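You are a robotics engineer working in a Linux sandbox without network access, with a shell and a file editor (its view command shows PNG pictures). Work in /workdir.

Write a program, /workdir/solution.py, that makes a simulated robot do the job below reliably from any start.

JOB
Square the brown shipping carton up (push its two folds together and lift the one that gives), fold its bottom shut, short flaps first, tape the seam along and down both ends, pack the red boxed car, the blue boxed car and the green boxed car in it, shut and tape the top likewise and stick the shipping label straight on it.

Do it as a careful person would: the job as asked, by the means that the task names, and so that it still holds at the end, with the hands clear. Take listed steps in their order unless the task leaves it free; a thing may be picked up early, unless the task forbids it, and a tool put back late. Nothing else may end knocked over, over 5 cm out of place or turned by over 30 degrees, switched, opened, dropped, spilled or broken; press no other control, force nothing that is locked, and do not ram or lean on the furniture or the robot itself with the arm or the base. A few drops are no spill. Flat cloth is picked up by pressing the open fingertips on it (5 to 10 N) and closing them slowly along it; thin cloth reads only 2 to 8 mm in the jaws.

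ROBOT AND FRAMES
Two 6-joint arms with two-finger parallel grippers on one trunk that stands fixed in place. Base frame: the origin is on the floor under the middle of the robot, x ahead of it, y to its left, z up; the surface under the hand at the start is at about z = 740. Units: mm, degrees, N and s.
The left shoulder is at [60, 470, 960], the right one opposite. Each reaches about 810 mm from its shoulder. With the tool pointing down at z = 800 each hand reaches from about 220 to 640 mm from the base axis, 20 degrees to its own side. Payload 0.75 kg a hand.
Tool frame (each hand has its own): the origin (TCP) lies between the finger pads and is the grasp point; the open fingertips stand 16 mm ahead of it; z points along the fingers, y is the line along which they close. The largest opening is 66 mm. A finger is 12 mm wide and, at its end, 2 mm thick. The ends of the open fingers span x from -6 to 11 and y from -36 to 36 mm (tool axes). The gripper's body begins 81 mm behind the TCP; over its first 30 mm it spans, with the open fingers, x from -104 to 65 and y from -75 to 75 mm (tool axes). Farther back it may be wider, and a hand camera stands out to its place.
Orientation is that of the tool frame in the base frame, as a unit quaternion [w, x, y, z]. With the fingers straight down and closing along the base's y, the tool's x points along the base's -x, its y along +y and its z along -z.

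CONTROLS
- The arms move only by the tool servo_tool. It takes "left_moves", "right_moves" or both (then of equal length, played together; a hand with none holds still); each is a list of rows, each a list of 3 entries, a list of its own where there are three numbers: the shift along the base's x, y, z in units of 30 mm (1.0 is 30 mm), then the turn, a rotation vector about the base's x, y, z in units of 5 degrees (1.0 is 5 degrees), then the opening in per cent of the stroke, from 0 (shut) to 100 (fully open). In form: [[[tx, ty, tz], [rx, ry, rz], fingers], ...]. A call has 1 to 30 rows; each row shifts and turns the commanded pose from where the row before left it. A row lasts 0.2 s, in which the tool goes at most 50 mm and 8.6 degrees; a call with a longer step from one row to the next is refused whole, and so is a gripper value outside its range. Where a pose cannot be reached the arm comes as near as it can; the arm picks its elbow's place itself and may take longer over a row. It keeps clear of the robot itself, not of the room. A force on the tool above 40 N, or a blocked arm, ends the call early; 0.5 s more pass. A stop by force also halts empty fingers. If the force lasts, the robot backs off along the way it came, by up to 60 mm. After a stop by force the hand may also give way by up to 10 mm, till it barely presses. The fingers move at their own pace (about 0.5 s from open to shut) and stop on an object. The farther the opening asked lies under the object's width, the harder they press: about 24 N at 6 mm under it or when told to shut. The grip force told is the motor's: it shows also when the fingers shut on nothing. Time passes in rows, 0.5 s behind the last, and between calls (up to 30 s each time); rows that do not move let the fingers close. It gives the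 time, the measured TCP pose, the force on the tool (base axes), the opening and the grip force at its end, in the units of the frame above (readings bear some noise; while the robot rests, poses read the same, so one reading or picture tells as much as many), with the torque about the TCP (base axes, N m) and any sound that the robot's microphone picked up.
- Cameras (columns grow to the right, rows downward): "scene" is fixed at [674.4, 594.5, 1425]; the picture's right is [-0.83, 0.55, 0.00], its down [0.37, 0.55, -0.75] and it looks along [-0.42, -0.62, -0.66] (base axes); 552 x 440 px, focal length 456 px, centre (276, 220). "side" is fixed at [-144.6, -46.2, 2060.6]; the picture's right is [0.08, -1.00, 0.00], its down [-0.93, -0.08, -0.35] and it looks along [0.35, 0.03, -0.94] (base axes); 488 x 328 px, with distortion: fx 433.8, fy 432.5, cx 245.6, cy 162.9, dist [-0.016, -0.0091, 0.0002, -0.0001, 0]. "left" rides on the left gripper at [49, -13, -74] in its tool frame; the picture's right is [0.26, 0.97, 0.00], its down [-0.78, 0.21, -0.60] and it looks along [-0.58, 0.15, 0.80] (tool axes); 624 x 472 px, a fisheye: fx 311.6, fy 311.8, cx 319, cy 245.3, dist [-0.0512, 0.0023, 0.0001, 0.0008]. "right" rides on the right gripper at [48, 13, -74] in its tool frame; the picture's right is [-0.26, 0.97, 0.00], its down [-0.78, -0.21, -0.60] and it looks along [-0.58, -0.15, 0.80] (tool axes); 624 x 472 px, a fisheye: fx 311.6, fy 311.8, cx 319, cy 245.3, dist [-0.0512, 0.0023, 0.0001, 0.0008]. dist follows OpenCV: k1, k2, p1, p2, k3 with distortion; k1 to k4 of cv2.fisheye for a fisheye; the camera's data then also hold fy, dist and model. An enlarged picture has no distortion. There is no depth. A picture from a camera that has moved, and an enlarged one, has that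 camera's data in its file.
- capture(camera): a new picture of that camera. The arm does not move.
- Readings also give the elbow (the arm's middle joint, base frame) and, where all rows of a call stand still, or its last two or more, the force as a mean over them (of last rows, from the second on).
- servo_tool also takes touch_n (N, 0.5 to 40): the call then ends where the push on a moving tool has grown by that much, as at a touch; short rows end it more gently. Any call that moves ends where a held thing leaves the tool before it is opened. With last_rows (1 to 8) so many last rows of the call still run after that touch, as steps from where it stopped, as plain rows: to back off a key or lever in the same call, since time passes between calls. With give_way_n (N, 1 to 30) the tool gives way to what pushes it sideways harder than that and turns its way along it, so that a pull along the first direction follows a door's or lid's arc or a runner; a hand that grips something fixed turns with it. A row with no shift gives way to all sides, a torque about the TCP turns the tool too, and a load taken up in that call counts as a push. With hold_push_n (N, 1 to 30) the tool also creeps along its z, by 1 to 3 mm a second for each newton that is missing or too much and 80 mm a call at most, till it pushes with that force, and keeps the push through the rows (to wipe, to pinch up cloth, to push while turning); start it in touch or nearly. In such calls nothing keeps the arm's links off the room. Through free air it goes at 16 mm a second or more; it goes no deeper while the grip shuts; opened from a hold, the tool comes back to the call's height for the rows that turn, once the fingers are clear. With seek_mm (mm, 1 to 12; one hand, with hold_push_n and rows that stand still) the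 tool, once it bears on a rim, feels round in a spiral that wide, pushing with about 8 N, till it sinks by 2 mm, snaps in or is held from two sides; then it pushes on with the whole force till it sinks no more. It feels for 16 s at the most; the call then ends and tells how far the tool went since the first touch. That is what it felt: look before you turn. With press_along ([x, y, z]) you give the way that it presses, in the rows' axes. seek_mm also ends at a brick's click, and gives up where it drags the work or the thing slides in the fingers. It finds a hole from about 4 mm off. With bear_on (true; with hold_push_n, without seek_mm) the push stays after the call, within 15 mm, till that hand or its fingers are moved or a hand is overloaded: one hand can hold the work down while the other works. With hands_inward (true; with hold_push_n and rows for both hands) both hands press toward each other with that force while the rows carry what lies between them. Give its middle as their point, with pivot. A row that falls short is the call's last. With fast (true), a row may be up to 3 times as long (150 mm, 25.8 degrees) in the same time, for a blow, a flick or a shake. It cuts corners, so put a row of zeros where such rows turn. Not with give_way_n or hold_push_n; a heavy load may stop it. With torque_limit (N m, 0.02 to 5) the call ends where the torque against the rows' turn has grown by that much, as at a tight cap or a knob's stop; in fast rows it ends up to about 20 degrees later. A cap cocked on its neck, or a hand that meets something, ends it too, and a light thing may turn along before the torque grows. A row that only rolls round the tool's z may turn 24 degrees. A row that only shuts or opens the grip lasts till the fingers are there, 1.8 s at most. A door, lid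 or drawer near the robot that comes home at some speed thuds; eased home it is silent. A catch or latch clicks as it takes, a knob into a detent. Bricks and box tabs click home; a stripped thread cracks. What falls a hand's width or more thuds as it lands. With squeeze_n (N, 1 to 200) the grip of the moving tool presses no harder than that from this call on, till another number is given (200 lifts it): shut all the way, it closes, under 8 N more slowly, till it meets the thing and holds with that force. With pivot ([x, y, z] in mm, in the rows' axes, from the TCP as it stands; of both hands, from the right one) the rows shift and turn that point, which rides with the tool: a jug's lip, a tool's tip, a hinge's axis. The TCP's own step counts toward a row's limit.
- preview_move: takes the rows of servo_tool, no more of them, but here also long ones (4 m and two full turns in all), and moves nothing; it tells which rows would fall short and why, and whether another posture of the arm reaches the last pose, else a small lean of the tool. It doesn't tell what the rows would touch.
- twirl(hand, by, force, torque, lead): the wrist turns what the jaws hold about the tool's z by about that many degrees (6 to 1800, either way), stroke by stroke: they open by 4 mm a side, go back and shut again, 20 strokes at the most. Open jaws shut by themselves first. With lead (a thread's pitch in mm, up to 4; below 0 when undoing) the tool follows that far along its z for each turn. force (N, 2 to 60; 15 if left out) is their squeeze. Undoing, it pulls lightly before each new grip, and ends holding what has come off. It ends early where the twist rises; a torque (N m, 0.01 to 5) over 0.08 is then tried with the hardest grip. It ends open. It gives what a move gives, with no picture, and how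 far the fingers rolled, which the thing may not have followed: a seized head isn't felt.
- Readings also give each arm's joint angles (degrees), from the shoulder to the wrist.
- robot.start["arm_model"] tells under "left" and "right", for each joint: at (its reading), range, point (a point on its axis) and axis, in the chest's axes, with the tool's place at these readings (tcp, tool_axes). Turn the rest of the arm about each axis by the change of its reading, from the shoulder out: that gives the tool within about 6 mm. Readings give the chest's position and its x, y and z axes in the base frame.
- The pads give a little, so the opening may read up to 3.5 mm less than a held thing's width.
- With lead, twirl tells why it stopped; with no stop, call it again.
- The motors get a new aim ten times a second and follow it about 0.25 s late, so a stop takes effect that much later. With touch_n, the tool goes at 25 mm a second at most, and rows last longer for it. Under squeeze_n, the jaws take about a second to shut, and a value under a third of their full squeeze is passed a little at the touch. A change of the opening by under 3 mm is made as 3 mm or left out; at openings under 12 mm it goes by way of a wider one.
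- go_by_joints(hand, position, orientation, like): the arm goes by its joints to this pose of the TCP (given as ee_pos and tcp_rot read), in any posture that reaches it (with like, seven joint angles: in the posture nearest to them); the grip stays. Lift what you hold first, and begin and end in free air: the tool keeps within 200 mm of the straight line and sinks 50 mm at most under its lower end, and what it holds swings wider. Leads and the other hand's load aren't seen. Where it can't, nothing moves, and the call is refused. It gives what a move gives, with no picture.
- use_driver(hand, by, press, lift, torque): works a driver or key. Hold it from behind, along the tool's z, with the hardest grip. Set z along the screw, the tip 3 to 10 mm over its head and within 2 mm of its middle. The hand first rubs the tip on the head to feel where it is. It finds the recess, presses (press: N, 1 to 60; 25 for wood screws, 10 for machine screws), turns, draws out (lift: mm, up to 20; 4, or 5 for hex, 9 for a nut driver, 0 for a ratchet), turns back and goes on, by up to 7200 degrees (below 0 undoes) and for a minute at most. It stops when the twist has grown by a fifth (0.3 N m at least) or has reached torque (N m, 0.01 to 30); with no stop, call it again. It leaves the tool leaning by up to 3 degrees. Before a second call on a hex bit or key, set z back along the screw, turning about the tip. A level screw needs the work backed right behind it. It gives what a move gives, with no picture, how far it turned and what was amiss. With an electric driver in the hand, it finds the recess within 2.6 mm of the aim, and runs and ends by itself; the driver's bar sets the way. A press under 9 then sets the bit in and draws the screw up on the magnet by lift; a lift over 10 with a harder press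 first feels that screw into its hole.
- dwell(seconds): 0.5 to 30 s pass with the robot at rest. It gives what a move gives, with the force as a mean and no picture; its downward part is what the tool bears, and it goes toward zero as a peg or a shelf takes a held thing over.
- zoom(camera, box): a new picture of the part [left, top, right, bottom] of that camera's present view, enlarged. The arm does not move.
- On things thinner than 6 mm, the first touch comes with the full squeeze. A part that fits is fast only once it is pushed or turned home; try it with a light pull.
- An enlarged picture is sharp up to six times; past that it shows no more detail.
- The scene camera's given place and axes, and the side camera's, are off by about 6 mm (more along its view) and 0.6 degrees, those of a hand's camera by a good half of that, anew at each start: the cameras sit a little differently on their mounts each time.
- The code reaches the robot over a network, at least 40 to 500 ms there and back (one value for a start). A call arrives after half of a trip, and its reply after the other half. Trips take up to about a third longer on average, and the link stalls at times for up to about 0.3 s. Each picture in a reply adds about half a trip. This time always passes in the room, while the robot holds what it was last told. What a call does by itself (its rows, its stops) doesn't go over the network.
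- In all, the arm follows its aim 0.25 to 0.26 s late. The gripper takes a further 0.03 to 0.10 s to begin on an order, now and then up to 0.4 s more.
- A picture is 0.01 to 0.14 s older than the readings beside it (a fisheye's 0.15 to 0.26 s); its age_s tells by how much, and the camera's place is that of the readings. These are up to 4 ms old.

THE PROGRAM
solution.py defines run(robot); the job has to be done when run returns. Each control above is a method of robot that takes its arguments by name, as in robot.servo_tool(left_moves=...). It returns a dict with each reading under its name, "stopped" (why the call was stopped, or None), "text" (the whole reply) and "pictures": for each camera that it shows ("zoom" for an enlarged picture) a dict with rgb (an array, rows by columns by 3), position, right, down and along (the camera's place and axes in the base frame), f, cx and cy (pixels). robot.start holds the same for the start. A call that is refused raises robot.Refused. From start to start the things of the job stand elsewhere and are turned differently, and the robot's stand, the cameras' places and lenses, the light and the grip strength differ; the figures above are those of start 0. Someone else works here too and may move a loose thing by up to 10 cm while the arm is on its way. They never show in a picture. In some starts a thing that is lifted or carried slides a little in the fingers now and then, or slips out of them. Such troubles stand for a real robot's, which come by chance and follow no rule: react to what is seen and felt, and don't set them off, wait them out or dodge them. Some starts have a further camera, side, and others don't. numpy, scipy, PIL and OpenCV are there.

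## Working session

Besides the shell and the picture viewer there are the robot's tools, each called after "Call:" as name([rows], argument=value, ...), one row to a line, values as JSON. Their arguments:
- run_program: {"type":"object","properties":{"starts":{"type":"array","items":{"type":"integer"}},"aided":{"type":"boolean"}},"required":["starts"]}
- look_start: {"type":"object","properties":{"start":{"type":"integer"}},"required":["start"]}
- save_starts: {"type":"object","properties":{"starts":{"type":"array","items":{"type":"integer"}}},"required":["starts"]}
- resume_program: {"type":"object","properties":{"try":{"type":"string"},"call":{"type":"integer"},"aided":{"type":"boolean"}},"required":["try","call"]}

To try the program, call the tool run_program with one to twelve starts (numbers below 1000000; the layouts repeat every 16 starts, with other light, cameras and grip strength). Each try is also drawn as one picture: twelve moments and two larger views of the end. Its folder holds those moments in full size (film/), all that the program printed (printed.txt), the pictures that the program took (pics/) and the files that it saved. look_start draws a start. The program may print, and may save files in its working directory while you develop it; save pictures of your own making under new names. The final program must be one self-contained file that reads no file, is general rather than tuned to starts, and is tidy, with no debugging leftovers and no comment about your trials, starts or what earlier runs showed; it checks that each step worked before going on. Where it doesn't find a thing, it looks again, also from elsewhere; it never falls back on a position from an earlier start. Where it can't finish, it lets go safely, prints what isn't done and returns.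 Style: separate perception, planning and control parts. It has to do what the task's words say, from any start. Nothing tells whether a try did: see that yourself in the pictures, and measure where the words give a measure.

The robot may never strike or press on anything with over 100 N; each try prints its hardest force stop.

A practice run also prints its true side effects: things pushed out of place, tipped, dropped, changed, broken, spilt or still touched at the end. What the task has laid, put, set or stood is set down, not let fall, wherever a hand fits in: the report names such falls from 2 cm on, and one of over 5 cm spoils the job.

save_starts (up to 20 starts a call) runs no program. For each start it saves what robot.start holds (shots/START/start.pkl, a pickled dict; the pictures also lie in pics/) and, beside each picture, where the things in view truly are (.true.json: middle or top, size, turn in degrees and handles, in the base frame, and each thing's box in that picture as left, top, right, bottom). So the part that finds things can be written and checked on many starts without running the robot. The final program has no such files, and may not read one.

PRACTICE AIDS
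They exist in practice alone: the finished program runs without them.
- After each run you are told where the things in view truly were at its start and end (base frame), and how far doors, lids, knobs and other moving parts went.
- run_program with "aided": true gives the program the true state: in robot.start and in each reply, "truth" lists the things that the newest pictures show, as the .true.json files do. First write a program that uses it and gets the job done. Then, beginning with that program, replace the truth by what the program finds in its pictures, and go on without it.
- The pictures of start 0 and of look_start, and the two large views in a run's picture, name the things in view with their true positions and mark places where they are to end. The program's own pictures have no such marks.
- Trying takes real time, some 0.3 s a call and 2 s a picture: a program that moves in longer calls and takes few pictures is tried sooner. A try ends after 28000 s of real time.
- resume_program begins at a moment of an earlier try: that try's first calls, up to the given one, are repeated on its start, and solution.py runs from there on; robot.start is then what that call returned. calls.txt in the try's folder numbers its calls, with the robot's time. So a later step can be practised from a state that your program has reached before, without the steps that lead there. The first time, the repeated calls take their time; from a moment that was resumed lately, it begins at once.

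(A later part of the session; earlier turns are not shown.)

```bash
cd /workdir; cat src/a_geom.py src/b_cam.py
```

```text
from collections import namedtuple
from functools import partial
from itertools import product

import numpy as np
import cv2
from scipy.spatial.transform import Rotation
from scipy.optimize import least_squares, minimize
from scipy.spatial.distance import cdist
from scipy import ndimage

# ---------------------------------------------------------------- geometry

EX, EY, EZ = np.eye(3)


def vec(*values):
    return np.array(values, float)


def unit(v):
    v = np.asarray(v, float)
    return v / np.linalg.norm(v)


def turn(axis, degrees):
    return Rotation.from_rotvec(unit(axis) * np.radians(degrees)).as_matrix()


def from_rotvec(degrees):
    return Rotation.from_rotvec(np.radians(degrees)).as_matrix()


def to_rotvec(R):
    return np.degrees(Rotation.from_matrix(R).as_rotvec())


def from_quat(q):
    return Rotation.from_quat([q[1], q[2], q[3], q[0]]).as_matrix()


def to_quat(R):
    x, y, z, w = Rotation.from_matrix(R).as_quat()
    return [float(w), float(x), float(y), float(z)]


def wrap(degrees, period=360.0):
    return (degrees + period / 2) % period - period / 2


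def heading(degrees):
    a = np.radians(degrees)
    return vec(np.cos(a), np.sin(a), 0.0)


def yaw_of(v):
    return float(np.degrees(np.arctan2(v[1], v[0])))


def axes_zy(z, y):
    """Tool axes with the fingers along z, closing as nearly as possible along y."""
    z = unit(z)
    x = unit(np.cross(y, z))
    return np.column_stack([x, np.cross(z, x), z])


def axes_zx(z, x):
    """Tool axes with the fingers along z and the camera side as nearly as possible along x."""
    return axes_zy(z, np.cross(z, x))


class Pose:
    """A rigid frame: origin p (mm) and axes R."""

    def __init__(self, p=(0, 0, 0), R=None):
        self.p = np.array(p, float)
        self.R = np.eye(3) if R is None else np.array(R, float)

    def __matmul__(self, other):
        return Pose(self.p + self.R @ other.p, self.R @ other.R)

    def inv(self):
        return Pose(-self.R.T @ self.p, self.R.T)

    def at(self, *local):
        """Base coordinates of a point, or of an array of points, given in this frame."""
        local = np.asarray(local[0] if len(local) == 1 else local, float)
        return local @ self.R.T + self.p

    def local(self, points):
        return (np.asarray(points, float) - self.p) @ self.R

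    def shifted(self, *by):
        return Pose(self.p + np.asarray(by[0] if len(by) == 1 else by, float), self.R)

    def advanced(self, mm):
        return self.shifted(self.z * mm)

    def turned(self, axis, degrees, about=None):
        about = self.p if about is None else np.asarray(about, float)
        R = turn(axis, degrees)
        return Pose(about + R @ (self.p - about), R @ self.R)

    def toward(self, other, share):
        return Pose(self.p + share * (other.p - self.p),
                    from_rotvec(share * to_rotvec(other.R @ self.R.T)) @ self.R)

    def gap(self, other):
        """Distance (mm) and angle (degrees) to another pose."""
        return (float(np.linalg.norm(other.p - self.p)),
                float(np.linalg.norm(to_rotvec(other.R @ self.R.T))))

    x = property(lambda self: self.R[:, 0])
    y = property(lambda self: self.R[:, 1])
    z = property(lambda self: self.R[:, 2])


# ---------------------------------------------------------------- arm kinematics

SIDES = ("left", "right")
SIDE = {"left": -1.0, "right": 1.0}
UPPER_ARM, UPPER_BEND, FOREARM, HAND = 305.9, 11.31, 300.0, 199.7
WRIST_BENT = 9.0
JOINT_LOW = vec(-175, -104, 2, -175, -105, -175)
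JOINT_HIGH = vec(175, 70, 178, 175, 126, 175)


def shoulder(side):
    return vec(60, -470 * SIDE[side], 960)


def rot_y(degrees):
    c, s = np.cos(np.radians(degrees)), np.sin(np.radians(degrees))
    return np.array([[c, 0, s], [0, 1, 0], [-s, 0, c]])


def rot_z(degrees):
    c, s = np.cos(np.radians(degrees)), np.sin(np.radians(degrees))
    return np.array([[c, -s, 0], [s, c, 0], [0, 0, 1]])


def arm_chain(side, q):
    """Elbow, wrist and tool pose for six joint angles."""
    s = SIDE[side]
    base = rot_z(s * q[0])
    elbow = shoulder(side) + base @ rot_y(q[1] + UPPER_BEND)[:, 2] * UPPER_ARM
    fore = base @ rot_y(q[1] + q[2])
    wrist = elbow + fore[:, 2] * FOREARM
    R = fore @ rot_z(s * q[3]) @ rot_y(q[4]) @ rot_z(s * q[5])
    return elbow, wrist, Pose(wrist + R[:, 2] * HAND, R)


def arm_solutions(side, pose):
    """Both wrist postures that give a tool pose, joint limits aside; none beyond the reach."""
    s = SIDE[side]
    w = pose.p - pose.z * HAND - shoulder(side)
    reach = np.linalg.norm(w)
    cos_bend = (reach ** 2 - UPPER_ARM ** 2 - FOREARM ** 2) / (2 * UPPER_ARM * FOREARM)
    if abs(cos_bend) >= 1:
        return []
    bend = np.arccos(cos_bend)
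    lean = np.arctan2(np.hypot(w[0], w[1]), w[2]) - np.arctan2(
        FOREARM * np.sin(bend), UPPER_ARM + FOREARM * np.cos(bend))
    q0, q1, q2 = yaw_of(w), np.degrees(lean) - UPPER_BEND, np.degrees(bend) + UPPER_BEND
    M = (rot_z(q0) @ rot_y(q1 + q2)).T @ pose.R
    q4 = np.degrees(np.arccos(np.clip(M[2, 2], -1, 1)))
    q3 = np.degrees(np.arctan2(M[1, 2], M[0, 2]))
    q5 = np.degrees(np.arctan2(M[2, 1], -M[2, 0]))
    return [vec(s * q0, q1, q2, s * q3, q4, s * q5),
            vec(s * q0, q1, q2, wrap(s * q3 + 180), -q4, wrap(s * q5 + 180))]


def joint_axes(side, q):
    """Each joint's axis and a point on it; also the tool's pose."""
    elbow, wrist, tool = arm_chain(side, q)
    s, root = SIDE[side], shoulder(side)
    base = rot_z(s * q[0])
    fore = base @ rot_y(q[1] + q[2])
    axes = np.array([s * EZ, base[:, 1], base[:, 1], s * fore[:, 2], fore @ rot_z(s * q[3])[:, 1], s * tool.z])
    return axes, np.array([root, root, elbow, wrist, wrist, wrist]), tool


def levers(side, q, point):
    """Torque on each joint (N m) for each newton along x, y and z at a point of the tool."""
    axes, pivots, tool = joint_axes(side, q)
    return np.cross(axes, tool.at(point) - pivots) / 1000


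def own_weight(side, q):
    """What the arm's weight puts on each joint (N m)."""
    axes, pivots, tool = joint_axes(side, q)
    root, elbow, wrist = pivots[1:4]
    masses = [(0.8, root + 0.7 * (elbow - root), 1), (0.75, elbow + 0.6 * (wrist - elbow), 2),
              (0.75, tool.at(-8, 0, -115), 5)]
    return sum(np.cross(axes, centre - pivots)[:, 2] * -9.81 * kg * (np.arange(6) <= last)
               for kg, centre, last in masses) / 1000


def joint_margin(q):
    return float(min((q - JOINT_LOW).min(), (JOINT_HIGH - q).min()))


def nearest_joints(side, pose, joints):
    solutions = arm_solutions(side, pose)
    if not solutions:
        return None
    return min(solutions, key=lambda q: np.abs(wrap(q - joints)).sum())


def nudge(values):
    """A small rigid motion from three shifts (mm) and three turns (degrees)."""
    return Pose(values[:3], from_rotvec(values[3:6]))


class ArmErrors:
    """How an arm truly differs from its readings: joint zeros, camera mount and foot."""

    SPREAD = vec(1.5, .5, .5, 2, 3, 2.5, 3, 3, 3, .35, .35, .35, 3, 3, 2, .25, .25)

    def __init__(self, side, values=None):
        self.side = side
        self.values = np.zeros(len(self.SPREAD)) if values is None else np.array(values)
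        self.zeros = self.values[:6]
        self.mount = nudge(self.values[6:12])
        foot = Pose(shoulder(side))
        self.foot = foot @ nudge(np.append(self.values[12:], 0.0)) @ foot.inv()

    def tool(self, joints):
        """The true tool pose at these joint readings."""
        return self.foot @ arm_chain(self.side, joints + self.zeros)[2]

    def camera(self, view):
        """The true pose of the hand's camera when it took a picture."""
        return self.tool(view.joints) @ view.mount @ self.mount

    def solutions(self, pose):
        """The joint readings at which the tool truly has this pose."""
        return [wrap(q - self.zeros) for q in arm_solutions(self.side, self.foot.inv() @ pose)]

    def joints(self, pose, near):
        solutions = self.solutions(pose)
        return min(solutions, key=lambda q: np.abs(wrap(q - near)).sum()) if solutions else None


# ---------------------------------------------------------------- camera model

class View:
    """A picture with the model of the camera that took it."""

    def __init__(self, picture):
        self.rgb = np.ascontiguousarray(picture["rgb"])
        R = np.column_stack([picture["right"], picture["down"], picture["along"]])
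        self.pose = Pose(picture["position"], Rotation.from_matrix(R).as_matrix())
        self.f = vec(picture["f"], picture.get("fy", picture["f"]))
        self.c = vec(picture["cx"], picture["cy"])
        self.fisheye = picture.get("model") == "fisheye"
        self.dist = np.array(picture.get("dist", np.zeros(5)), float)
        self.size = vec(self.rgb.shape[1], self.rgb.shape[0])
        self.hidden = self.table_tint = self.tint = self.light = None
        self.ballots = {}

    def _fisheye_radius(self, angle):
        k, a2 = self.dist, angle * angle
        return angle * (1 + a2 * (k[0] + a2 * (k[1] + a2 * (k[2] + a2 * k[3]))))

    def _radial_gain(self, r2):
        return 1 + r2 * (self.dist[0] + r2 * self.dist[1])

    def pixels(self, points, pose=None):
        """Where points of the base frame show, as array indices (column, row)."""
        q = (pose or self.pose).local(points)
        if self.fisheye:
            r = np.maximum(np.hypot(q[..., 0], q[..., 1]), 1e-9)
            xy = q[..., :2] * (self._fisheye_radius(np.arctan2(r, q[..., 2])) / r)[..., None]
        else:
            xy = q[..., :2] / np.maximum(q[..., 2:], 1e-3)
            xy = xy * self._radial_gain(np.minimum((xy ** 2).sum(-1, keepdims=True), 2.0))
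        return xy * self.f + self.c - 0.5

    def rays(self, pixels, pose=None):
        """Unit directions, in the base frame, along which pixels look."""
        xy = (np.asarray(pixels, float) + 0.5 - self.c) / self.f
        if self.fisheye:
            r = np.maximum(np.linalg.norm(xy, axis=-1, keepdims=True), 1e-9)
            angle = r.copy()
            for _ in range(8):
                angle = angle + r - self._fisheye_radius(angle)
            d = np.concatenate([xy / r * np.sin(angle), np.cos(angle)], -1)
        else:
            ideal = xy
            for _ in range(5):
                ideal = xy / self._radial_gain((ideal ** 2).sum(-1, keepdims=True))
            d = np.concatenate([ideal, np.ones_like(xy[..., :1])], -1)
            d /= np.linalg.norm(d, axis=-1, keepdims=True)
        return d @ (pose or self.pose).R.T

    def hide(self, balls):
        """Note which pixels lie behind these balls (x, y, z, radius), or outside a fisheye's circle."""
        step = 4
        grid = np.stack(np.meshgrid(*[np.arange(step / 2, n, step) - 0.5 for n in self.size]), -1)
        rays, offsets = self.rays(grid), balls[:, :3] - self.pose.p
        distance = np.linalg.norm(offsets, axis=1)
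        apart = distance > 1.5 * balls[:, 3]
        edge = np.sqrt(np.maximum(distance ** 2 - (1.15 * balls[:, 3] + 1.5) ** 2, 0))
        hidden = (rays @ offsets[apart].T > edge[apart]).any(-1)
        if self.fisheye:
            hidden |= np.linalg.norm(grid - self.c, axis=-1) > 0.5 * self.size[0]
        self.hidden = cv2.resize(hidden.astype(np.float32), self.rgb.shape[1::-1]) > 0.25

    def inside(self, pixels, margin=2):
        return np.all((pixels >= margin) & (pixels <= self.size - 1 - margin), axis=-1)


def hand_camera(side):
    """A hand camera's nominal pose in its tool's frame."""
    s = SIDE[side]
    R = np.column_stack([(-0.26 * s, 0.97, 0), (-0.78, -0.21 * s, -0.6), (-0.58, -0.15 * s, 0.8)])
    return Pose((48.5, 13 * s, -74), Rotation.from_matrix(R).as_matrix())
```

```bash
cd /workdir; cat src/c_perc.py
```

```text
# ---------------------------------------------------------------- perception: colours and edges

TABLE = 740.0
LONG, SHORT, TALL = 200.0, 145.0, 106.0
LONG_FLAP, SHORT_FLAP = 73.0, 70.0
USUAL_TABLE = vec(-0.02, -0.11)
# Each stuff's tint against the table's: its direction, the strengths at which it begins and is sure, its scatter.
STUFFS = {"card": (-42, 0.09, 0.19, 0.55), "tape": (-52, 0.33, 0.45, 0.35), "red": (3, 0.17, 0.4, 0.45),
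          "blue": (124, 0.25, 0.45, 0.35), "green": (-153, 0.22, 0.42, 0.3), "paper": (90, 0.025, 0.075, 0.6),
          "dark": (105, 0.03, 0.1, 0.7)}
PRINTED = ("red", "blue", "green", "paper")


def sample(image, pixels):
    """Bilinear look-up of an array of pixels."""
    grid = np.asarray(pixels, np.float32)
    flat = grid if grid.ndim == 3 else grid.reshape(1, -1, 2)
    out = cv2.remap(image, flat[..., 0], flat[..., 1], cv2.INTER_LINEAR, borderMode=cv2.BORDER_REPLICATE)
    return out.reshape(grid.shape[:-1] + image.shape[2:])


def tint_of(rgb):
    """Red and blue against green, as logarithms."""
    return np.log((rgb[..., ::2] + 8) / (rgb[..., 1:2] + 8))


def table_tint(view):
    """The tint in which a camera shows the bare table."""
    rgb, seen = plan_view(view, cv2.blur(view.rgb.astype(np.float32), (3, 3)), Pose((0, 0, TABLE)),
                          np.arange(260, 640, 5.0), np.arange(-520, 520, 5.0))
    light = rgb[seen].max(1)
    tints = tint_of(rgb[seen])[(light > 0.6 * np.percentile(light, 90)) & (light < 253)]
    likely = np.exp(-((tints - USUAL_TABLE) ** 2).sum(1) / (2 * 0.12 ** 2))
    near = cdist(tints[::len(tints) // 300 + 1], tints) < 0.03
    return np.median(tints[near[(near @ likely).argmax()]], axis=0)


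def colours(view):
    """Each pixel's brightness against the table's, and its tint less the table's."""
    if view.tint is None:
        rgb = cv2.GaussianBlur(view.rgb.astype(np.float32), (0, 0), 0.7)
        view.tint = (tint_of(rgb) - view.table_tint).astype(np.float32)
        light = rgb.max(-1)
        bare = light[(np.linalg.norm(view.tint, axis=-1) < 0.05) & (light > 70)]
        view.light = light / np.float32(np.median(bare) if len(bare) > 2000 else 200)
    return view.light, view.tint


def ramp(values, low, high):
    return np.clip((values - low) / (high - low), 0, 1)


def ballot(view, stuff):
    """For each pixel from 1 (it shows this stuff) to -1 (it doesn't); 0 where that can't be told."""
    if stuff not in view.ballots:
        light, tint = colours(view)
        direction, faint, full, spread = STUFFS[stuff]
        along = tint @ heading(direction)[:2].astype(np.float32)
        across = np.abs(tint @ heading(direction + 90)[:2].astype(np.float32))
        share = ramp(along, faint, full) * ramp(spread * along + 0.03 - across, -0.04, 0.04)
        if stuff == "paper":
            share *= ramp(light, 0.6, 0.8)
        if stuff == "dark":
            share *= ramp(light, 0.85, 0.65)
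        if stuff in PRINTED:
            share = np.maximum(share, ndimage.binary_erosion(ndimage.binary_fill_holes(share > 0.5), iterations=2))
        view.ballots[stuff] = ((2 * share - 1) * ramp(light, 0.06, 0.16) * ~view.hidden).astype(np.float32)
    return view.ballots[stuff]


def plan_view(view, image, frame, xs, ys):
    """An image resampled onto the x-y plane of a frame (rows along x), and where the camera sees it."""
    X, Y = np.meshgrid(xs, ys, indexing="ij")
    points = frame.at(np.stack([X, Y, 0 * X], -1))
    pixels = view.pixels(points)
    seen = view.inside(pixels) & (view.pose.local(points)[..., 2] > 0) & (sample(np.float32(view.hidden), pixels) == 0)
    return sample(image, pixels), seen


def edge_normals(view, pose, points, tangents, outward):
    """Pixels of edge points and the outward normals of the edges in the picture."""
    pixels = view.pixels(points, pose)
    along = view.pixels(points + tangents, pose) - pixels
    normals = np.stack([along[:, 1], -along[:, 0]], -1)
    normals /= np.maximum(np.linalg.norm(normals, axis=1, keepdims=True), 1e-9)
    sign = ((view.pixels(points + outward, pose) - pixels) * normals).sum(1)
    return pixels, normals * np.where(sign < 0, -1, 1)[:, None]


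def find_card_edges(view, pixels, normals, reach):
    """Where card ends against a light ground, searched along the normals."""
    light, tint = colours(view)
    warmth = tint[..., 0] - tint[..., 1]
    steps = np.arange(-reach - 4, reach + 4.01, 0.5)
    probes = pixels[:, None] + normals[:, None] * steps[None, :, None]
    warm, bright = sample(warmth, probes), sample(light, probes)
    fall = (warm[:, 4:-12] - warm[:, 12:-4]) * (bright[:, 16:] > 0.7 * bright[:, :-16])
    rows, best = np.arange(len(pixels)), fall.argmax(1)
    window = warm[rows[:, None], best[:, None] + np.arange(17)]
    level = (window[:, :8].max(1) + window[:, -1]) / 2
    above = window - level[:, None]
    crossing = (above[:, :-1] >= 0) & (above[:, 1:] < 0)
    k = np.where(crossing, np.abs(np.arange(16) - 7.5), 99).argmin(1)
    share = above[rows, k] / np.maximum(above[rows, k] - above[rows, k + 1], 1e-6)
    found = pixels + normals * (steps[best + k] + 0.5 * share)[:, None]
    good = (crossing.any(1) & (fall[rows, best] > 0.13) & (best > 0) & (best < fall.shape[1] - 1)
            & (window[:, :8].max(1) > 0.18) & view.inside(found, 6))
    return found, good


# ---------------------------------------------------------------- perception: the flat carton

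def flat_outline():
    """Upper and lower rim points, tangents and normals of the flat carton, in its own frame."""
    left, right, lift = -LONG / 2, LONG / 2 + SHORT, 5.0
    long_v, short_v = TALL / 2 + LONG_FLAP + 0.4, TALL / 2 + SHORT_FLAP + 0.2
    edges = [((left - 0.4, -48), (left - 0.4, 48), (-1, 0)), ((right + 0.3, -48), (right + 0.3, 48), (1, 0))]
    for s in (-1, 1):
        edges += [((left + 3.1, 58 * s), (left + 3.1, 118 * s), (-1, 0)),
                  ((right - 3.3, 58 * s), (right - 3.3, 118 * s), (1, 0)),
                  ((left + 8, long_v * s), (right - 7, long_v * s), (0, s))]
    rims, tangents, normals = [], [], []
    for a, b, normal in edges:
        a, b = vec(*a), vec(*b)
        for u, v in np.linspace(a, b, int(np.linalg.norm(b - a) / 6) + 1):
            on_end = normal[0] == 0
            upper_v = np.sign(v) * short_v if on_end and u < left + SHORT else v
            lower_v = np.sign(v) * short_v if on_end and u > LONG / 2 else v
            rims.append([(u, upper_v, 9.5 + 3.3 * min(1, (u - left) / SHORT)),
                         (u, lower_v, 0.3 + lift * max(0, (u - LONG / 2) / SHORT))])
            tangents.append(np.append(unit(b - a), 0))
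            normals.append((*normal, 0))
    return np.array(rims), np.array(tangents), np.array(normals, float)


FLAT_OUTLINE = flat_outline()


def moved_camera(pose, values):
    return Pose(pose.p + values[:3], from_rotvec(values[3:]) @ pose.R)


def sight_flat_carton(view, frame, doubt):
    """The camera's pose in the flat carton's frame, with a weight matrix; None if the outline won't fit."""
    rims, tangents, outward = FLAT_OUTLINE
    camera = frame.inv() @ view.pose
    values = np.zeros(6)
    for reach in [r for r in (45, 25, 12) if r <= 2 * doubt] + [6, 4, 4]:
        pose, scale = moved_camera(camera, values), max(0.5, reach / 6.5)
        pixels, normals = edge_normals(view, pose, rims[:, 0], tangents, outward)
        lower = view.pixels(rims[:, 1], pose)
        outer = ((lower - pixels) * normals).sum(1) > 0
        found, good = find_card_edges(view, np.where(outer[:, None], lower, pixels), normals, reach)
        if good.sum() < 50:
            return None
        points = np.where(outer[:, None], rims[:, 1], rims[:, 0])[good]

        def misfit(x):
            across = ((view.pixels(points, moved_camera(camera, x)) - found[good]) * normals[good]).sum(1)
            return np.append(across, x / vec(30, 30, 30, 10, 10, 10) * scale)

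        fit = least_squares(misfit, values, loss="cauchy", f_scale=scale, max_nfev=25)
        values = fit.x
    close = np.abs(fit.fun[:-6]) < 1.0
    sides = {tuple(n) for n in outward[good][close] if (outward[good][close] == n).all(1).sum() >= 8}
    if close.sum() < 60 or close.mean() < 0.7 or len(sides) < 3:
        return None
    weight = np.linalg.cholesky(fit.jac[:-6].T @ fit.jac[:-6] + 1e-6 * np.eye(6)).T / 3
    return moved_camera(camera, values), weight


def sighting_misfit(sighting, frame, camera):
    seen, weight = sighting
    camera = frame.inv() @ camera
    return weight @ np.append(camera.p - seen.p, to_rotvec(camera.R @ seen.R.T))


def place_flat_carton(sightings, frame):
    """The flat carton's frame that best suits pairs of a sighting and the camera's pose."""
    def misfit(x):
        return np.concatenate([sighting_misfit(sighting, slid(frame, x), camera) for sighting, camera in sightings])

    return slid(frame, least_squares(misfit, np.zeros(3), loss="soft_l1", f_scale=2.0).x)


def calibrate_arms(shots, frame, errors):
    """Both arms' errors and the carton's frame that explain the sightings; also each one's misfit.

    A shot is (side, joint readings, camera in the tool's frame, sighting)."""
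    spread = np.tile(ArmErrors.SPREAD, 2)

    def unpack(x):
        values = (x[3:] * spread).reshape(2, -1)
        return (frame @ nudge(vec(x[0], x[1], 0, 0, 0, x[2])),
                {side: ArmErrors(side, v) for side, v in zip(SIDES, values)})

    def misfit(x):
        carton, arms = unpack(x)
        return np.concatenate([x[3:], x[:3] / 100] + [
            sighting_misfit(sighting, carton, arms[side].tool(joints) @ mount @ arms[side].mount)
            for side, joints, mount, sighting in shots])

    start = np.concatenate([np.zeros(3)] + [errors[side].values / ArmErrors.SPREAD for side in SIDES])
    fit = least_squares(misfit, start, max_nfev=6)
    fit = least_squares(misfit, fit.x, loss="soft_l1", f_scale=2.0, max_nfev=8)
    return (*unpack(fit.x), np.linalg.norm(fit.fun[len(start):].reshape(-1, 6), axis=1))
```

```bash
cd /workdir; cat src/d_shape.py
```

```text
# ---------------------------------------------------------------- perception: fitting shapes to pictures
#
# A shape is a list of parts, painted in turn; a part is a set of flat faces of one stuff.

RING = 24
Part = namedtuple("Part", "stuff rings weight", defaults=[1.0])
Fit = namedtuple("Fit", "frame values agreement")


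def ring(corners):
    """Points round a face, close enough to follow the bends of a fisheye."""
    corners = np.asarray(corners, float)
    return np.linspace(corners, np.roll(corners, -1, 0), RING // len(corners), endpoint=False, axis=1).reshape(-1, 3)


def sheet(low, high, z):
    return ring([(low[0], low[1], z), (high[0], low[1], z), (high[0], high[1], z), (low[0], high[1], z)])[None]


def disc(x, y, z, radius):
    return np.array([vec(x, y, z) + radius * heading(a) for a in np.arange(RING) * 360 / RING])[None]


def prism(top, depth, sides=4):
    """A face and the walls that hang under it."""
    upper = top[0, ::RING // sides]
    return np.concatenate([top, [ring([a, b, b - depth * EZ, a - depth * EZ])
                                 for a, b in zip(upper, np.roll(upper, 1, 0))]])


def painted(view, shape, frame, border=0):
    """Which part, counted from 1, each pixel shows within a window of the picture; and that window."""
    outlines = [view.pixels(frame.at(part.rings)) for part in shape]
    every = np.concatenate(outlines).reshape(-1, 2)
    low = np.clip(every.min(0) - 1 - border, 0, view.size - 1).astype(int)
    high = np.clip(every.max(0) + 2 + border, low + 1, view.size).astype(int)
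    canvas = np.zeros((high - low)[::-1], np.uint8)
    for number, faces in enumerate(outlines, 1):
        for face in np.int32(np.clip(faces - low, -2000, 2000) * 16):
            cv2.fillPoly(canvas, [face], number, cv2.LINE_8, 4)
    return canvas, np.s_[low[1]:high[1], low[0]:high[0]]


def support(views, shape, frame):
    """The sum of the votes of all pixels that a shape covers."""
    total = 0.0
    for view in views:
        canvas, window = painted(view, shape, frame)
        total += sum(part.weight * float(ballot(view, part.stuff)[window][canvas == number].sum())
                     for number, part in enumerate(shape, 1))
    return total


def agreement(views, shape, frame):
    """How well the pictures bear out a shape's outline: 1 where all agrees, 0 where nothing does."""
    votes, count = 0.0, 150.0
    for view in views:
        canvas, window = painted(view, shape, frame, 8)
        for stuff in {part.stuff for part in shape}:
            own = np.isin(canvas, [n for n, part in enumerate(shape, 1) if part.stuff == stuff])
            depth = ndimage.distance_transform_edt(own) - ndimage.distance_transform_edt(~own)
            band = (np.abs(depth) > 1.2) & (np.abs(depth) < 4.5) & own.any()
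            cast = ballot(view, stuff)[window]
            inner, outer = cast[band & own], cast[band & ~own]
            told = min(np.abs(inner).sum(), np.abs(outer).sum())
            if told > 0:
                votes += told * (inner.sum() / np.abs(inner).sum() - outer.sum() / np.abs(outer).sum()) / 2
                count += told
    return votes / count


def fit_shape(views, model, spread):
    """The values, near zero, for which the shape and frame that model gives suit the pictures best."""
    spread = np.asarray(spread, float)

    def cost(x):
        return 3 * x @ x - support(views, *model(x * spread))

    x = np.zeros(len(spread))
    for step in (1.0, -0.4, 0.15):
        simplex = x + step * np.eye(len(x) + 1, len(x), -1)
        x = minimize(cost, x, method="Nelder-Mead", options=dict(
            initial_simplex=simplex, xatol=abs(step) / 12, fatol=np.inf, maxfev=70 * len(x))).x
    shape, frame = model(x * spread)
    return Fit(frame, x * spread, agreement(views, shape, frame))


def slid(frame, values):
    """A frame shifted on the table and turned about its upright."""
    return Pose(frame.p + vec(values[0], values[1], 0), rot_z(values[2]) @ frame.R)


def fit_on_table(views, shape, frame, spread=(10, 10, 6)):
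    return fit_shape(views, lambda values: (shape, slid(frame, values)), spread)


def fit_held(views, shape, frame, pivot, spread):
    """Fit a thing that may have shifted and turned about a point of its own; a spread of 0 rules that motion out."""
    free = np.eye(6)[np.flatnonzero(spread)]
    return fit_shape(views, lambda values: (shape, frame @ Pose(pivot) @ nudge(values @ free) @ Pose(-pivot)),
                     free @ spread)


def spot(views, shape, height, yaws, near=None):
    """Rough frame of a shape whose origin is at this height, searched over the table or within 160 mm of a point."""
    cell = 5.0
    xs, ys = np.arange(0, 950, cell), np.arange(-700, 700, cell)
    reach = int(max(np.hypot(*part.rings.T[:2]).max() for part in shape) / cell) + 6
    plans = []
    for part in shape:
        votes, told = np.zeros((2, len(xs), len(ys)), np.float32)
        level = Pose((0, 0, height + (part.rings[..., 2].min() + part.rings[..., 2].max()) / 2))
        for view in views:
            plan, seen = plan_view(view, ballot(view, part.stuff), level, xs, ys)
            votes += plan * seen
            told += np.abs(plan) * seen
        plans.append(votes / (told + 0.3))
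    X, Y = np.meshgrid(xs, ys, indexing="ij")
    allowed = (X > 150) & (np.abs(Y) < 560) if near is None else np.hypot(X - near[0], Y - near[1]) < 160
    best = (-np.inf, None)
    for yaw in yaws:
        canvas, score = np.zeros((2 * reach + 1,) * 2, np.uint8), 0.0
        for number, part in enumerate(shape, 1):
            for face in part.rings @ rot_z(yaw).T:
                cv2.fillPoly(canvas, [np.int32((face[:, 1::-1] / cell + reach) * 16)], number, cv2.LINE_8, 4)
        for number, (part, plan) in enumerate(zip(shape, plans), 1):
            alike = np.isin(canvas, [n for n, other in enumerate(shape, 1) if other.stuff == part.stuff])
            own, around = canvas == number, ndimage.binary_dilation(alike, iterations=4) & ~alike
            if own.any():
                kernel = np.float32(own / own.sum() - around / around.sum())
                score = score + cv2.filter2D(plan, -1, kernel, borderType=cv2.BORDER_CONSTANT)
        i, j = np.unravel_index(np.where(allowed, score, -np.inf).argmax(), X.shape)
        best = max(best, (score[i, j], Pose((xs[i], ys[j], height), rot_z(yaw))), key=lambda pair: pair[0])
    return best[1]


# ---------------------------------------------------------------- perception: the things' shapes

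CAR = vec(122, 52, 43)
LABEL_HEIGHT = TABLE + 75
FLAT_CARTON = [Part("card", sheet((-LONG / 2, -126), (LONG / 2 + SHORT, 126), 9))]
# The gun's frame lies on the outer face of its side plate, x along the handle toward the roller and z along the roller.
GUN = [Part("tape", np.concatenate([prism(disc(34, 25, 53.5, 53), 48, 12),
                                    [ring([(82, 46, 5), (127, -42, 5), (127, -42, 53), (82, 46, 53)])]])),
       Part("red", disc(34, 25, 53.5, 36.5)), Part("red", prism(sheet((-155, -10), (-27, 10), 44), 30))]
# The label's y points from its free end into the feeder.
LABEL = [Part("paper", sheet((-38, -57), (38, 57), 0))]
FEEDER = [Part("dark", prism(sheet((-59, -26), (59, 83), -1), 74))] + LABEL
# The leaflet's frame lies in the middle of its board's foot, y away from the robot.
LEAFLET_TOP = vec(0, 124, 265)
LEAFLET = [Part("paper", ring([(-210, 0, 0), (210, 0, 0), LEAFLET_TOP + 210 * EX, LEAFLET_TOP - 210 * EX])[None])]


def car_shape(colour, size=CAR):
    faces = prism(sheet(-size / 2, size / 2, size[2] / 2), size[2])
    return [Part(colour, faces[1:]), Part(colour, faces[:1], 2.0)]


def find_leaflet(views):
    frames = [Pose((x, y, TABLE), rot_z(yaw)) for x in range(520, 880, 45) for y in range(-240, 241, 60)
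              for yaw in (-115, -90, -65)]
    return fit_on_table(views, LEAFLET, max(frames, key=lambda frame: support(views, LEAFLET, frame)), (30, 30, 12))


# ---------------------------------------------------------------- perception: the standing carton
#
# The rim is a frame in the middle of the open end, level with the long flaps' creases, x along the seam.
# Flaps are counted round from the one at +x; a flap's angle is 0 upright and 90 shut.

RIM_ON_FLAPS, RIM_ON_BOTTOM = 179.7, 108.5
CREASES = np.array([(101.9, 0, -3.8), (0, 74.4, 0), (-101.9, 0, -3.8), (0, -74.4, 0)])
HALF_WALLS = vec(103.75, 76.25)
Carton = namedtuple("Carton", "rim depth flaps")


def carton_shape(depth, flaps, skew=0.0):
    faces = [prism(sheet(-HALF_WALLS, HALF_WALLS, 0), depth)]
    for number, angle in enumerate(flaps):
        half = (SHORT, LONG)[number % 2] / 2 - 3
        crease = Pose(CREASES[number], rot_z(90 * number) @ rot_y(-angle))
        faces += [crease.at(ring([(x, -half, 0), (x, half, 0), (x, half, 73.5), (x, -half, 73.5)]))[None]
                  for x in (-1.9, 1.9)]
    faces = np.concatenate(faces)
    faces[..., 0] += faces[..., 1] * np.tan(np.radians(skew))
    return [Part("card", faces)]


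def fit_carton(views, expected):
    """The carton as the pictures show it, how far its walls are out of square, and the agreement."""
    depth, flaps = expected.depth, np.array(expected.flaps, float)
    rim = fit_on_table(views, carton_shape(depth, flaps), expected.rim, (25, 25, 8)).frame
    for number in (1, 3, 0, 2):
        def merit(angle):
            trial = np.where(np.arange(4) == number, angle, flaps)
            return support(views, carton_shape(depth, trial), rim) - 8 * abs(angle - expected.flaps[number])

        flaps[number] = max([flaps[number], -35, -18, 0, 18, 36, 54, 72, 90], key=merit)

    def model(values):
        return carton_shape(depth, flaps + vec(0, values[3], 0, values[4]), values[5]), slid(rim, values)

    fit = fit_shape(views, model, (4, 4, 2, 4, 4, 2))
    return Carton(fit.frame, depth, flaps + vec(0, fit.values[3], 0, fit.values[4])), fit.values[5], fit.agreement
```

```bash
cd /workdir; cat src/f_space.py src/g_post.py
```

```text
# ---------------------------------------------------------------- planning: room and routes

class Box:
    """A block about the origin of a frame."""

    def __init__(self, frame, size):
        self.frame, self.half = frame, np.asarray(size, float) / 2

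    @classmethod
    def between(cls, frame, low, high):
        return cls(frame @ Pose(np.add(low, high) / 2), np.subtract(high, low))

    def balls(self, spacing=22.0):
        """Balls (x, y, z, radius) that fill the block."""
        radius = min(self.half.min(), spacing * 0.7)
        axes = [np.linspace(-h, h, int(np.ceil(2 * h / spacing)) + 1) for h in self.half - radius]
        points = self.frame.at(np.stack(np.meshgrid(*axes), -1).reshape(-1, 3))
        return np.column_stack([points, np.full(len(points), radius)])


FIXTURES = {"table": Box.between(Pose(), (150, -1500, 600), (1500, 1500, TABLE)),
            "robot": Box.between(Pose(), (-400, -700, 700), (172, 700, 846)),
            "table left": Box.between(Pose(), (150, 620, 700), (1500, 1500, TABLE + 60)),
            "table right": Box.between(Pose(), (150, -1500, 700), (1500, -560, TABLE + 60))}


def hand_balls(side, opening):
    """Balls (x, y, z, radius) that make up a hand, in its tool's frame."""
    finger = [(0, 1.2, 15.5, 1.5), (7, 1.2, 15.5, 1.5), (-1, 3, 8, 3.3), (7, 3, 8, 3.3), (-4, 6, -3, 6), (7, 6, -3, 6),
              (-7, 10, -17, 9), (7, 10, -17, 9), (-10, 15, -34, 12), (9, 15, -34, 12), (-15, 18, -56, 13),
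              (16, 18, -56, 13)]
    balls = [(x, s * (opening / 2 + y), z, r) for x, y, z, r in finger for s in (-1, 1)]
    balls += [(x, y, -86, 18) for x in (-15, 8) for y in np.linspace(-60, 60, 7)]
    balls += [(-52, 0, -110, 20), (-72, 0, -100, 24), (-84, 0, -108, 24), (28, 10 * SIDE[side], -84, 10),
              (48.5, 13 * SIDE[side], -74, 14)]
    return np.array(balls + [(0, 0, z, 35) for z in (-120, -147, -174, -198)], float)


def placed(pose, balls):
    return np.column_stack([pose.at(balls[:, :3]), balls[:, 3]])


def arm_balls(side, joints, errors, hand):
    """Balls that make up an arm with its hand, in the base frame."""
    elbow, wrist, tool = arm_chain(side, joints + errors.zeros)
    links = np.concatenate([np.linspace(wrist, elbow, 9)[1:], np.linspace(elbow, shoulder(side), 6)[1:3]])
    return np.concatenate([placed(tool, hand), np.column_stack([links, np.full(len(links), 36.0)])])


class Room:
    """What one arm has to keep clear of: blocks, and the balls of the other arm."""

    def __init__(self, side, errors, hand, boxes, balls=None):
        self.side, self.errors, self.hand, self.balls = side, errors, hand, balls
        self.boxes, self.names = boxes, list(boxes)
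        self.axes = np.array([box.frame.R for box in boxes.values()])
        self.middles = np.array([box.frame.p for box in boxes.values()])[:, None]
        self.halves = np.array([box.half for box in boxes.values()])[:, None]

    def block_gaps(self, balls):
        beyond = np.abs((balls[:, :3] - self.middles) @ self.axes) - self.halves
        outside = np.sqrt((np.maximum(beyond, 0) ** 2).sum(-1)) + np.minimum(beyond.max(-1), 0)
        return (outside - balls[:, 3]).min(1)

    def gaps(self, joints):
        """The least distance to each block and, last, to the other arm."""
        own, other = arm_balls(self.side, joints, self.errors, self.hand), np.inf
        if self.balls is not None:
            other = (cdist(own[:, :3], self.balls[:, :3]) - own[:, 3:] - self.balls[:, 3]).min()
        return np.append(self.block_gaps(own), other)

    def follow(self, poses, joints):
        """The postures along a row of tool poses; None where a joint's end or the straight wrist is met."""
        postures = []
        for pose in poses:
            following = self.errors.joints(pose, joints)
            if (following is None or joint_margin(following) < 3 or following[2] < 22 or abs(following[4]) < WRIST_BENT
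                    or np.abs(following - joints).max() > 45):
                return None
            postures.append(following)
            joints = following
        return postures

    def best_posture(self, poses, present):
        """The posture at the first of these poses from which the arm follows them best, and the room it then has."""
        poses = [a.toward(b, share) for a, b in zip(poses, poses[1:] + poses[-1:])
                 for share in np.arange(0, 1, 1 / np.ceil(max(np.divide(a.gap(b), (40, 15))) + 1e-6))]
        best = (None, -np.inf)
        for first in self.errors.solutions(poses[0]):
            postures = self.follow(poses, first)
            if postures:
                score = min(min(self.gaps(q).min(), 2 * joint_margin(q), q[2] - 20, 2 * abs(q[4]) - 10, 30)
                            for q in postures)
                score -= np.abs(first - present).sum() / 200 + 10 * (first[4] < 0)
                best = max(best, (first, score), key=lambda pair: pair[1])
        return best

    def route(self, start, goal, margin=28.0):
        """Postures that lead from start to goal, as far from all things as margin or the two ends; else None."""
        ends = [(q, self.gaps(q)) for q in (start, goal)]
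        reach = vec(9, 9, 7, 4, 4.5, 2.5)

        def free(q):
            needed = np.min([np.maximum(gaps - 1.5, -8) + 0.2 * max(0, np.linalg.norm((q - end) * reach) - 25)
                             for end, gaps in ends], axis=0)
            return q[2] > 21 and (self.gaps(q) >= np.minimum(margin, needed)).all()

        def joined(a, b):
            count = int(np.linalg.norm((b - a) * reach) / 20) + 2
            shares = np.linspace(0, 1, count)[1:]
            return all(free(a + share * (b - a)) for share in np.append(shares[count // 2::4], shares))

        return [goal] if joined(start, goal) else self.shortened(self.searched(start, goal, joined, reach), joined)

    def exits(self, joints):
        """Postures straight above and behind the tool."""
        tool = self.errors.tool(joints)
        found = [self.errors.joints(tool.shifted(way * mm), joints)
                 for mm in (60, 130) for way in (EZ, -tool.z, unit(EZ - tool.z))]
        return [q for q in found if q is not None and joint_margin(q) > 2 and q[4] * joints[4] > 0]

    def searched(self, start, goal, joined, reach):
        """Grow a tree of postures from either end till they meet."""
        trees = [[[end]] + [[end, q] for q in self.exits(end) if joined(end, q)] for end in (start, goal)]
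        for out, home in product(*trees):
            if joined(out[-1], home[-1]):
                return out + home[::-1]
        chance = np.random.default_rng(1)
        low = np.maximum(np.minimum(start, goal) - vec(35, 45, 45, 60, 50, 50), JOINT_LOW + vec(3, 3, 22, 3, 3, 3))
        high = np.minimum(np.maximum(start, goal) + vec(20, 15, 30, 60, 50, 50), JOINT_HIGH - vec(3, 3, 20, 3, 3, 3))

        def nearest(tree, q):
            return tree[int(np.linalg.norm((np.array([branch[-1] for branch in tree]) - q) * reach, axis=1).argmin())]

        for attempt in range(1500):
            grown, other = trees[attempt % 2], trees[1 - attempt % 2]
            toward = chance.uniform(low, high)
            branch = nearest(grown, toward)
            step = toward - branch[-1]
            q = branch[-1] + step * min(1, chance.uniform(40, 260) / np.linalg.norm(step * reach))
            if joined(branch[-1], q):
                grown.append(branch + [q])
                meeting = nearest(other, q)
                if joined(q, meeting[-1]):
                    return (grown[-1] + meeting[::-1])[::-1 if attempt % 2 else 1]
        return None

    @staticmethod
    def shortened(path, joined):
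        if path is None:
            return None
        at, kept = 0, []
        while at < len(path) - 1:
            at = next((k for k in range(len(path) - 1, at + 1, -1) if joined(path[at], path[k])), at + 1)
            kept.append(path[at])
        return kept


# ---------------------------------------------------------------- planning: postures

DOWN = rot_y(180)
HAND_CORNERS = np.array([(x, y, z) for x in (-104, 65) for y in (-75, 75) for z in (-81, -140)]
                        + [(0, y, 16) for y in (-36, 36)], float)


def rest_joints(side):
    """A posture out of the way, high over the arm's own side."""
    pose = Pose((300, -430 * SIDE[side], 1040), rot_z(15 * SIDE[side]) @ DOWN)
    return arm_solutions(side, pose)[0]


def looking_poses(side, target, elevation, distance, bearing, above=12.0):
    """Tool poses, rolled all round, whose camera sees a target from one direction, above the picture's middle."""
    eye = target + distance * turn(heading(bearing - 90), elevation) @ heading(bearing)
    along = unit(target - eye)
    for roll in range(0, 360, 30):
        right = unit(np.cross(heading(roll) + 0.01 * EZ, along))
        pose = Pose(eye, np.column_stack([right, np.cross(along, right), along])) @ hand_camera(side).inv()
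        yield pose.turned(pose.y, -above, about=eye)


def view_posture(room, present, target, distance, elevation, unlike):
    """A posture near the present one that sees a target about as asked, and not from the bearings in unlike."""
    found = []
    for rise, stretch in ((0, 1.0), (-12, 1.0), (15, 1.0), (0, 1.25), (-20, 1.25), (20, 1.25)):
        for direction in range(0, 360, 20):
            cost = 2 * abs(rise) + 150 * (stretch - 1) + sum(4 * max(0, 60 - abs(wrap(direction - b))) for b in unlike)
            for pose in looking_poses(room.side, target, elevation + rise, distance * stretch, direction, 18.0):
                found += [(cost + np.abs(q - present) @ vec(.5, .5, .5, .5, .3, .3) + 100 * (q[4] * present[4] < 0), q)
                          for q in room.errors.solutions(pose)
                          if joint_margin(q) > 10 and abs(q[3]) < 110 and q[4] > 15 and q[2] > 40]
    return next((q for _, q in sorted(found, key=lambda pair: pair[0]) if room.gaps(q).min() > 30), None)


def survey_postures(side, carton, count):
    """Postures, as unlike as may be, from which a hand's camera sees the whole flat carton."""
    middle = carton.at(SHORT / 2, 0, 10)
    found = []
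    for bearing in range(0, 360, 30):
        for elevation, distance in ((85, 290), (62, 290), (42, 330), (65, 380)):
            for pose in looking_poses(side, middle, elevation, distance, bearing):
                corners = pose.at(HAND_CORNERS)
                if (corners[:, 2].min() < TABLE + 140 or carton.local(corners)[:, 1].max() > 170
                        or corners[:, 0].max() > max(580, middle[0] + 150)):
                    continue
                found += [q for q in arm_solutions(side, pose)
                          if joint_margin(q) > 12 and abs(q[3]) < 80 and abs(q[4]) > 15 and q[2] > 40]
    found = np.array(found)
    scaled = found * vec(2, 1.5, 1, 1, 1, 0.5)
    chosen = [int(np.abs(found[:, 3:] - vec(0, 70, 0)).sum(1).argmin())]
    while len(chosen) < count:
        chosen.append(int(np.linalg.norm(scaled[:, None] - scaled[chosen], axis=2).min(1).argmax()))
    tour = chosen[:1]
    while len(tour) < count:
        tour.append(min(set(chosen) - set(tour), key=lambda k: np.abs(found[k] - found[tour[-1]]).max()))
    return found[tour]
```

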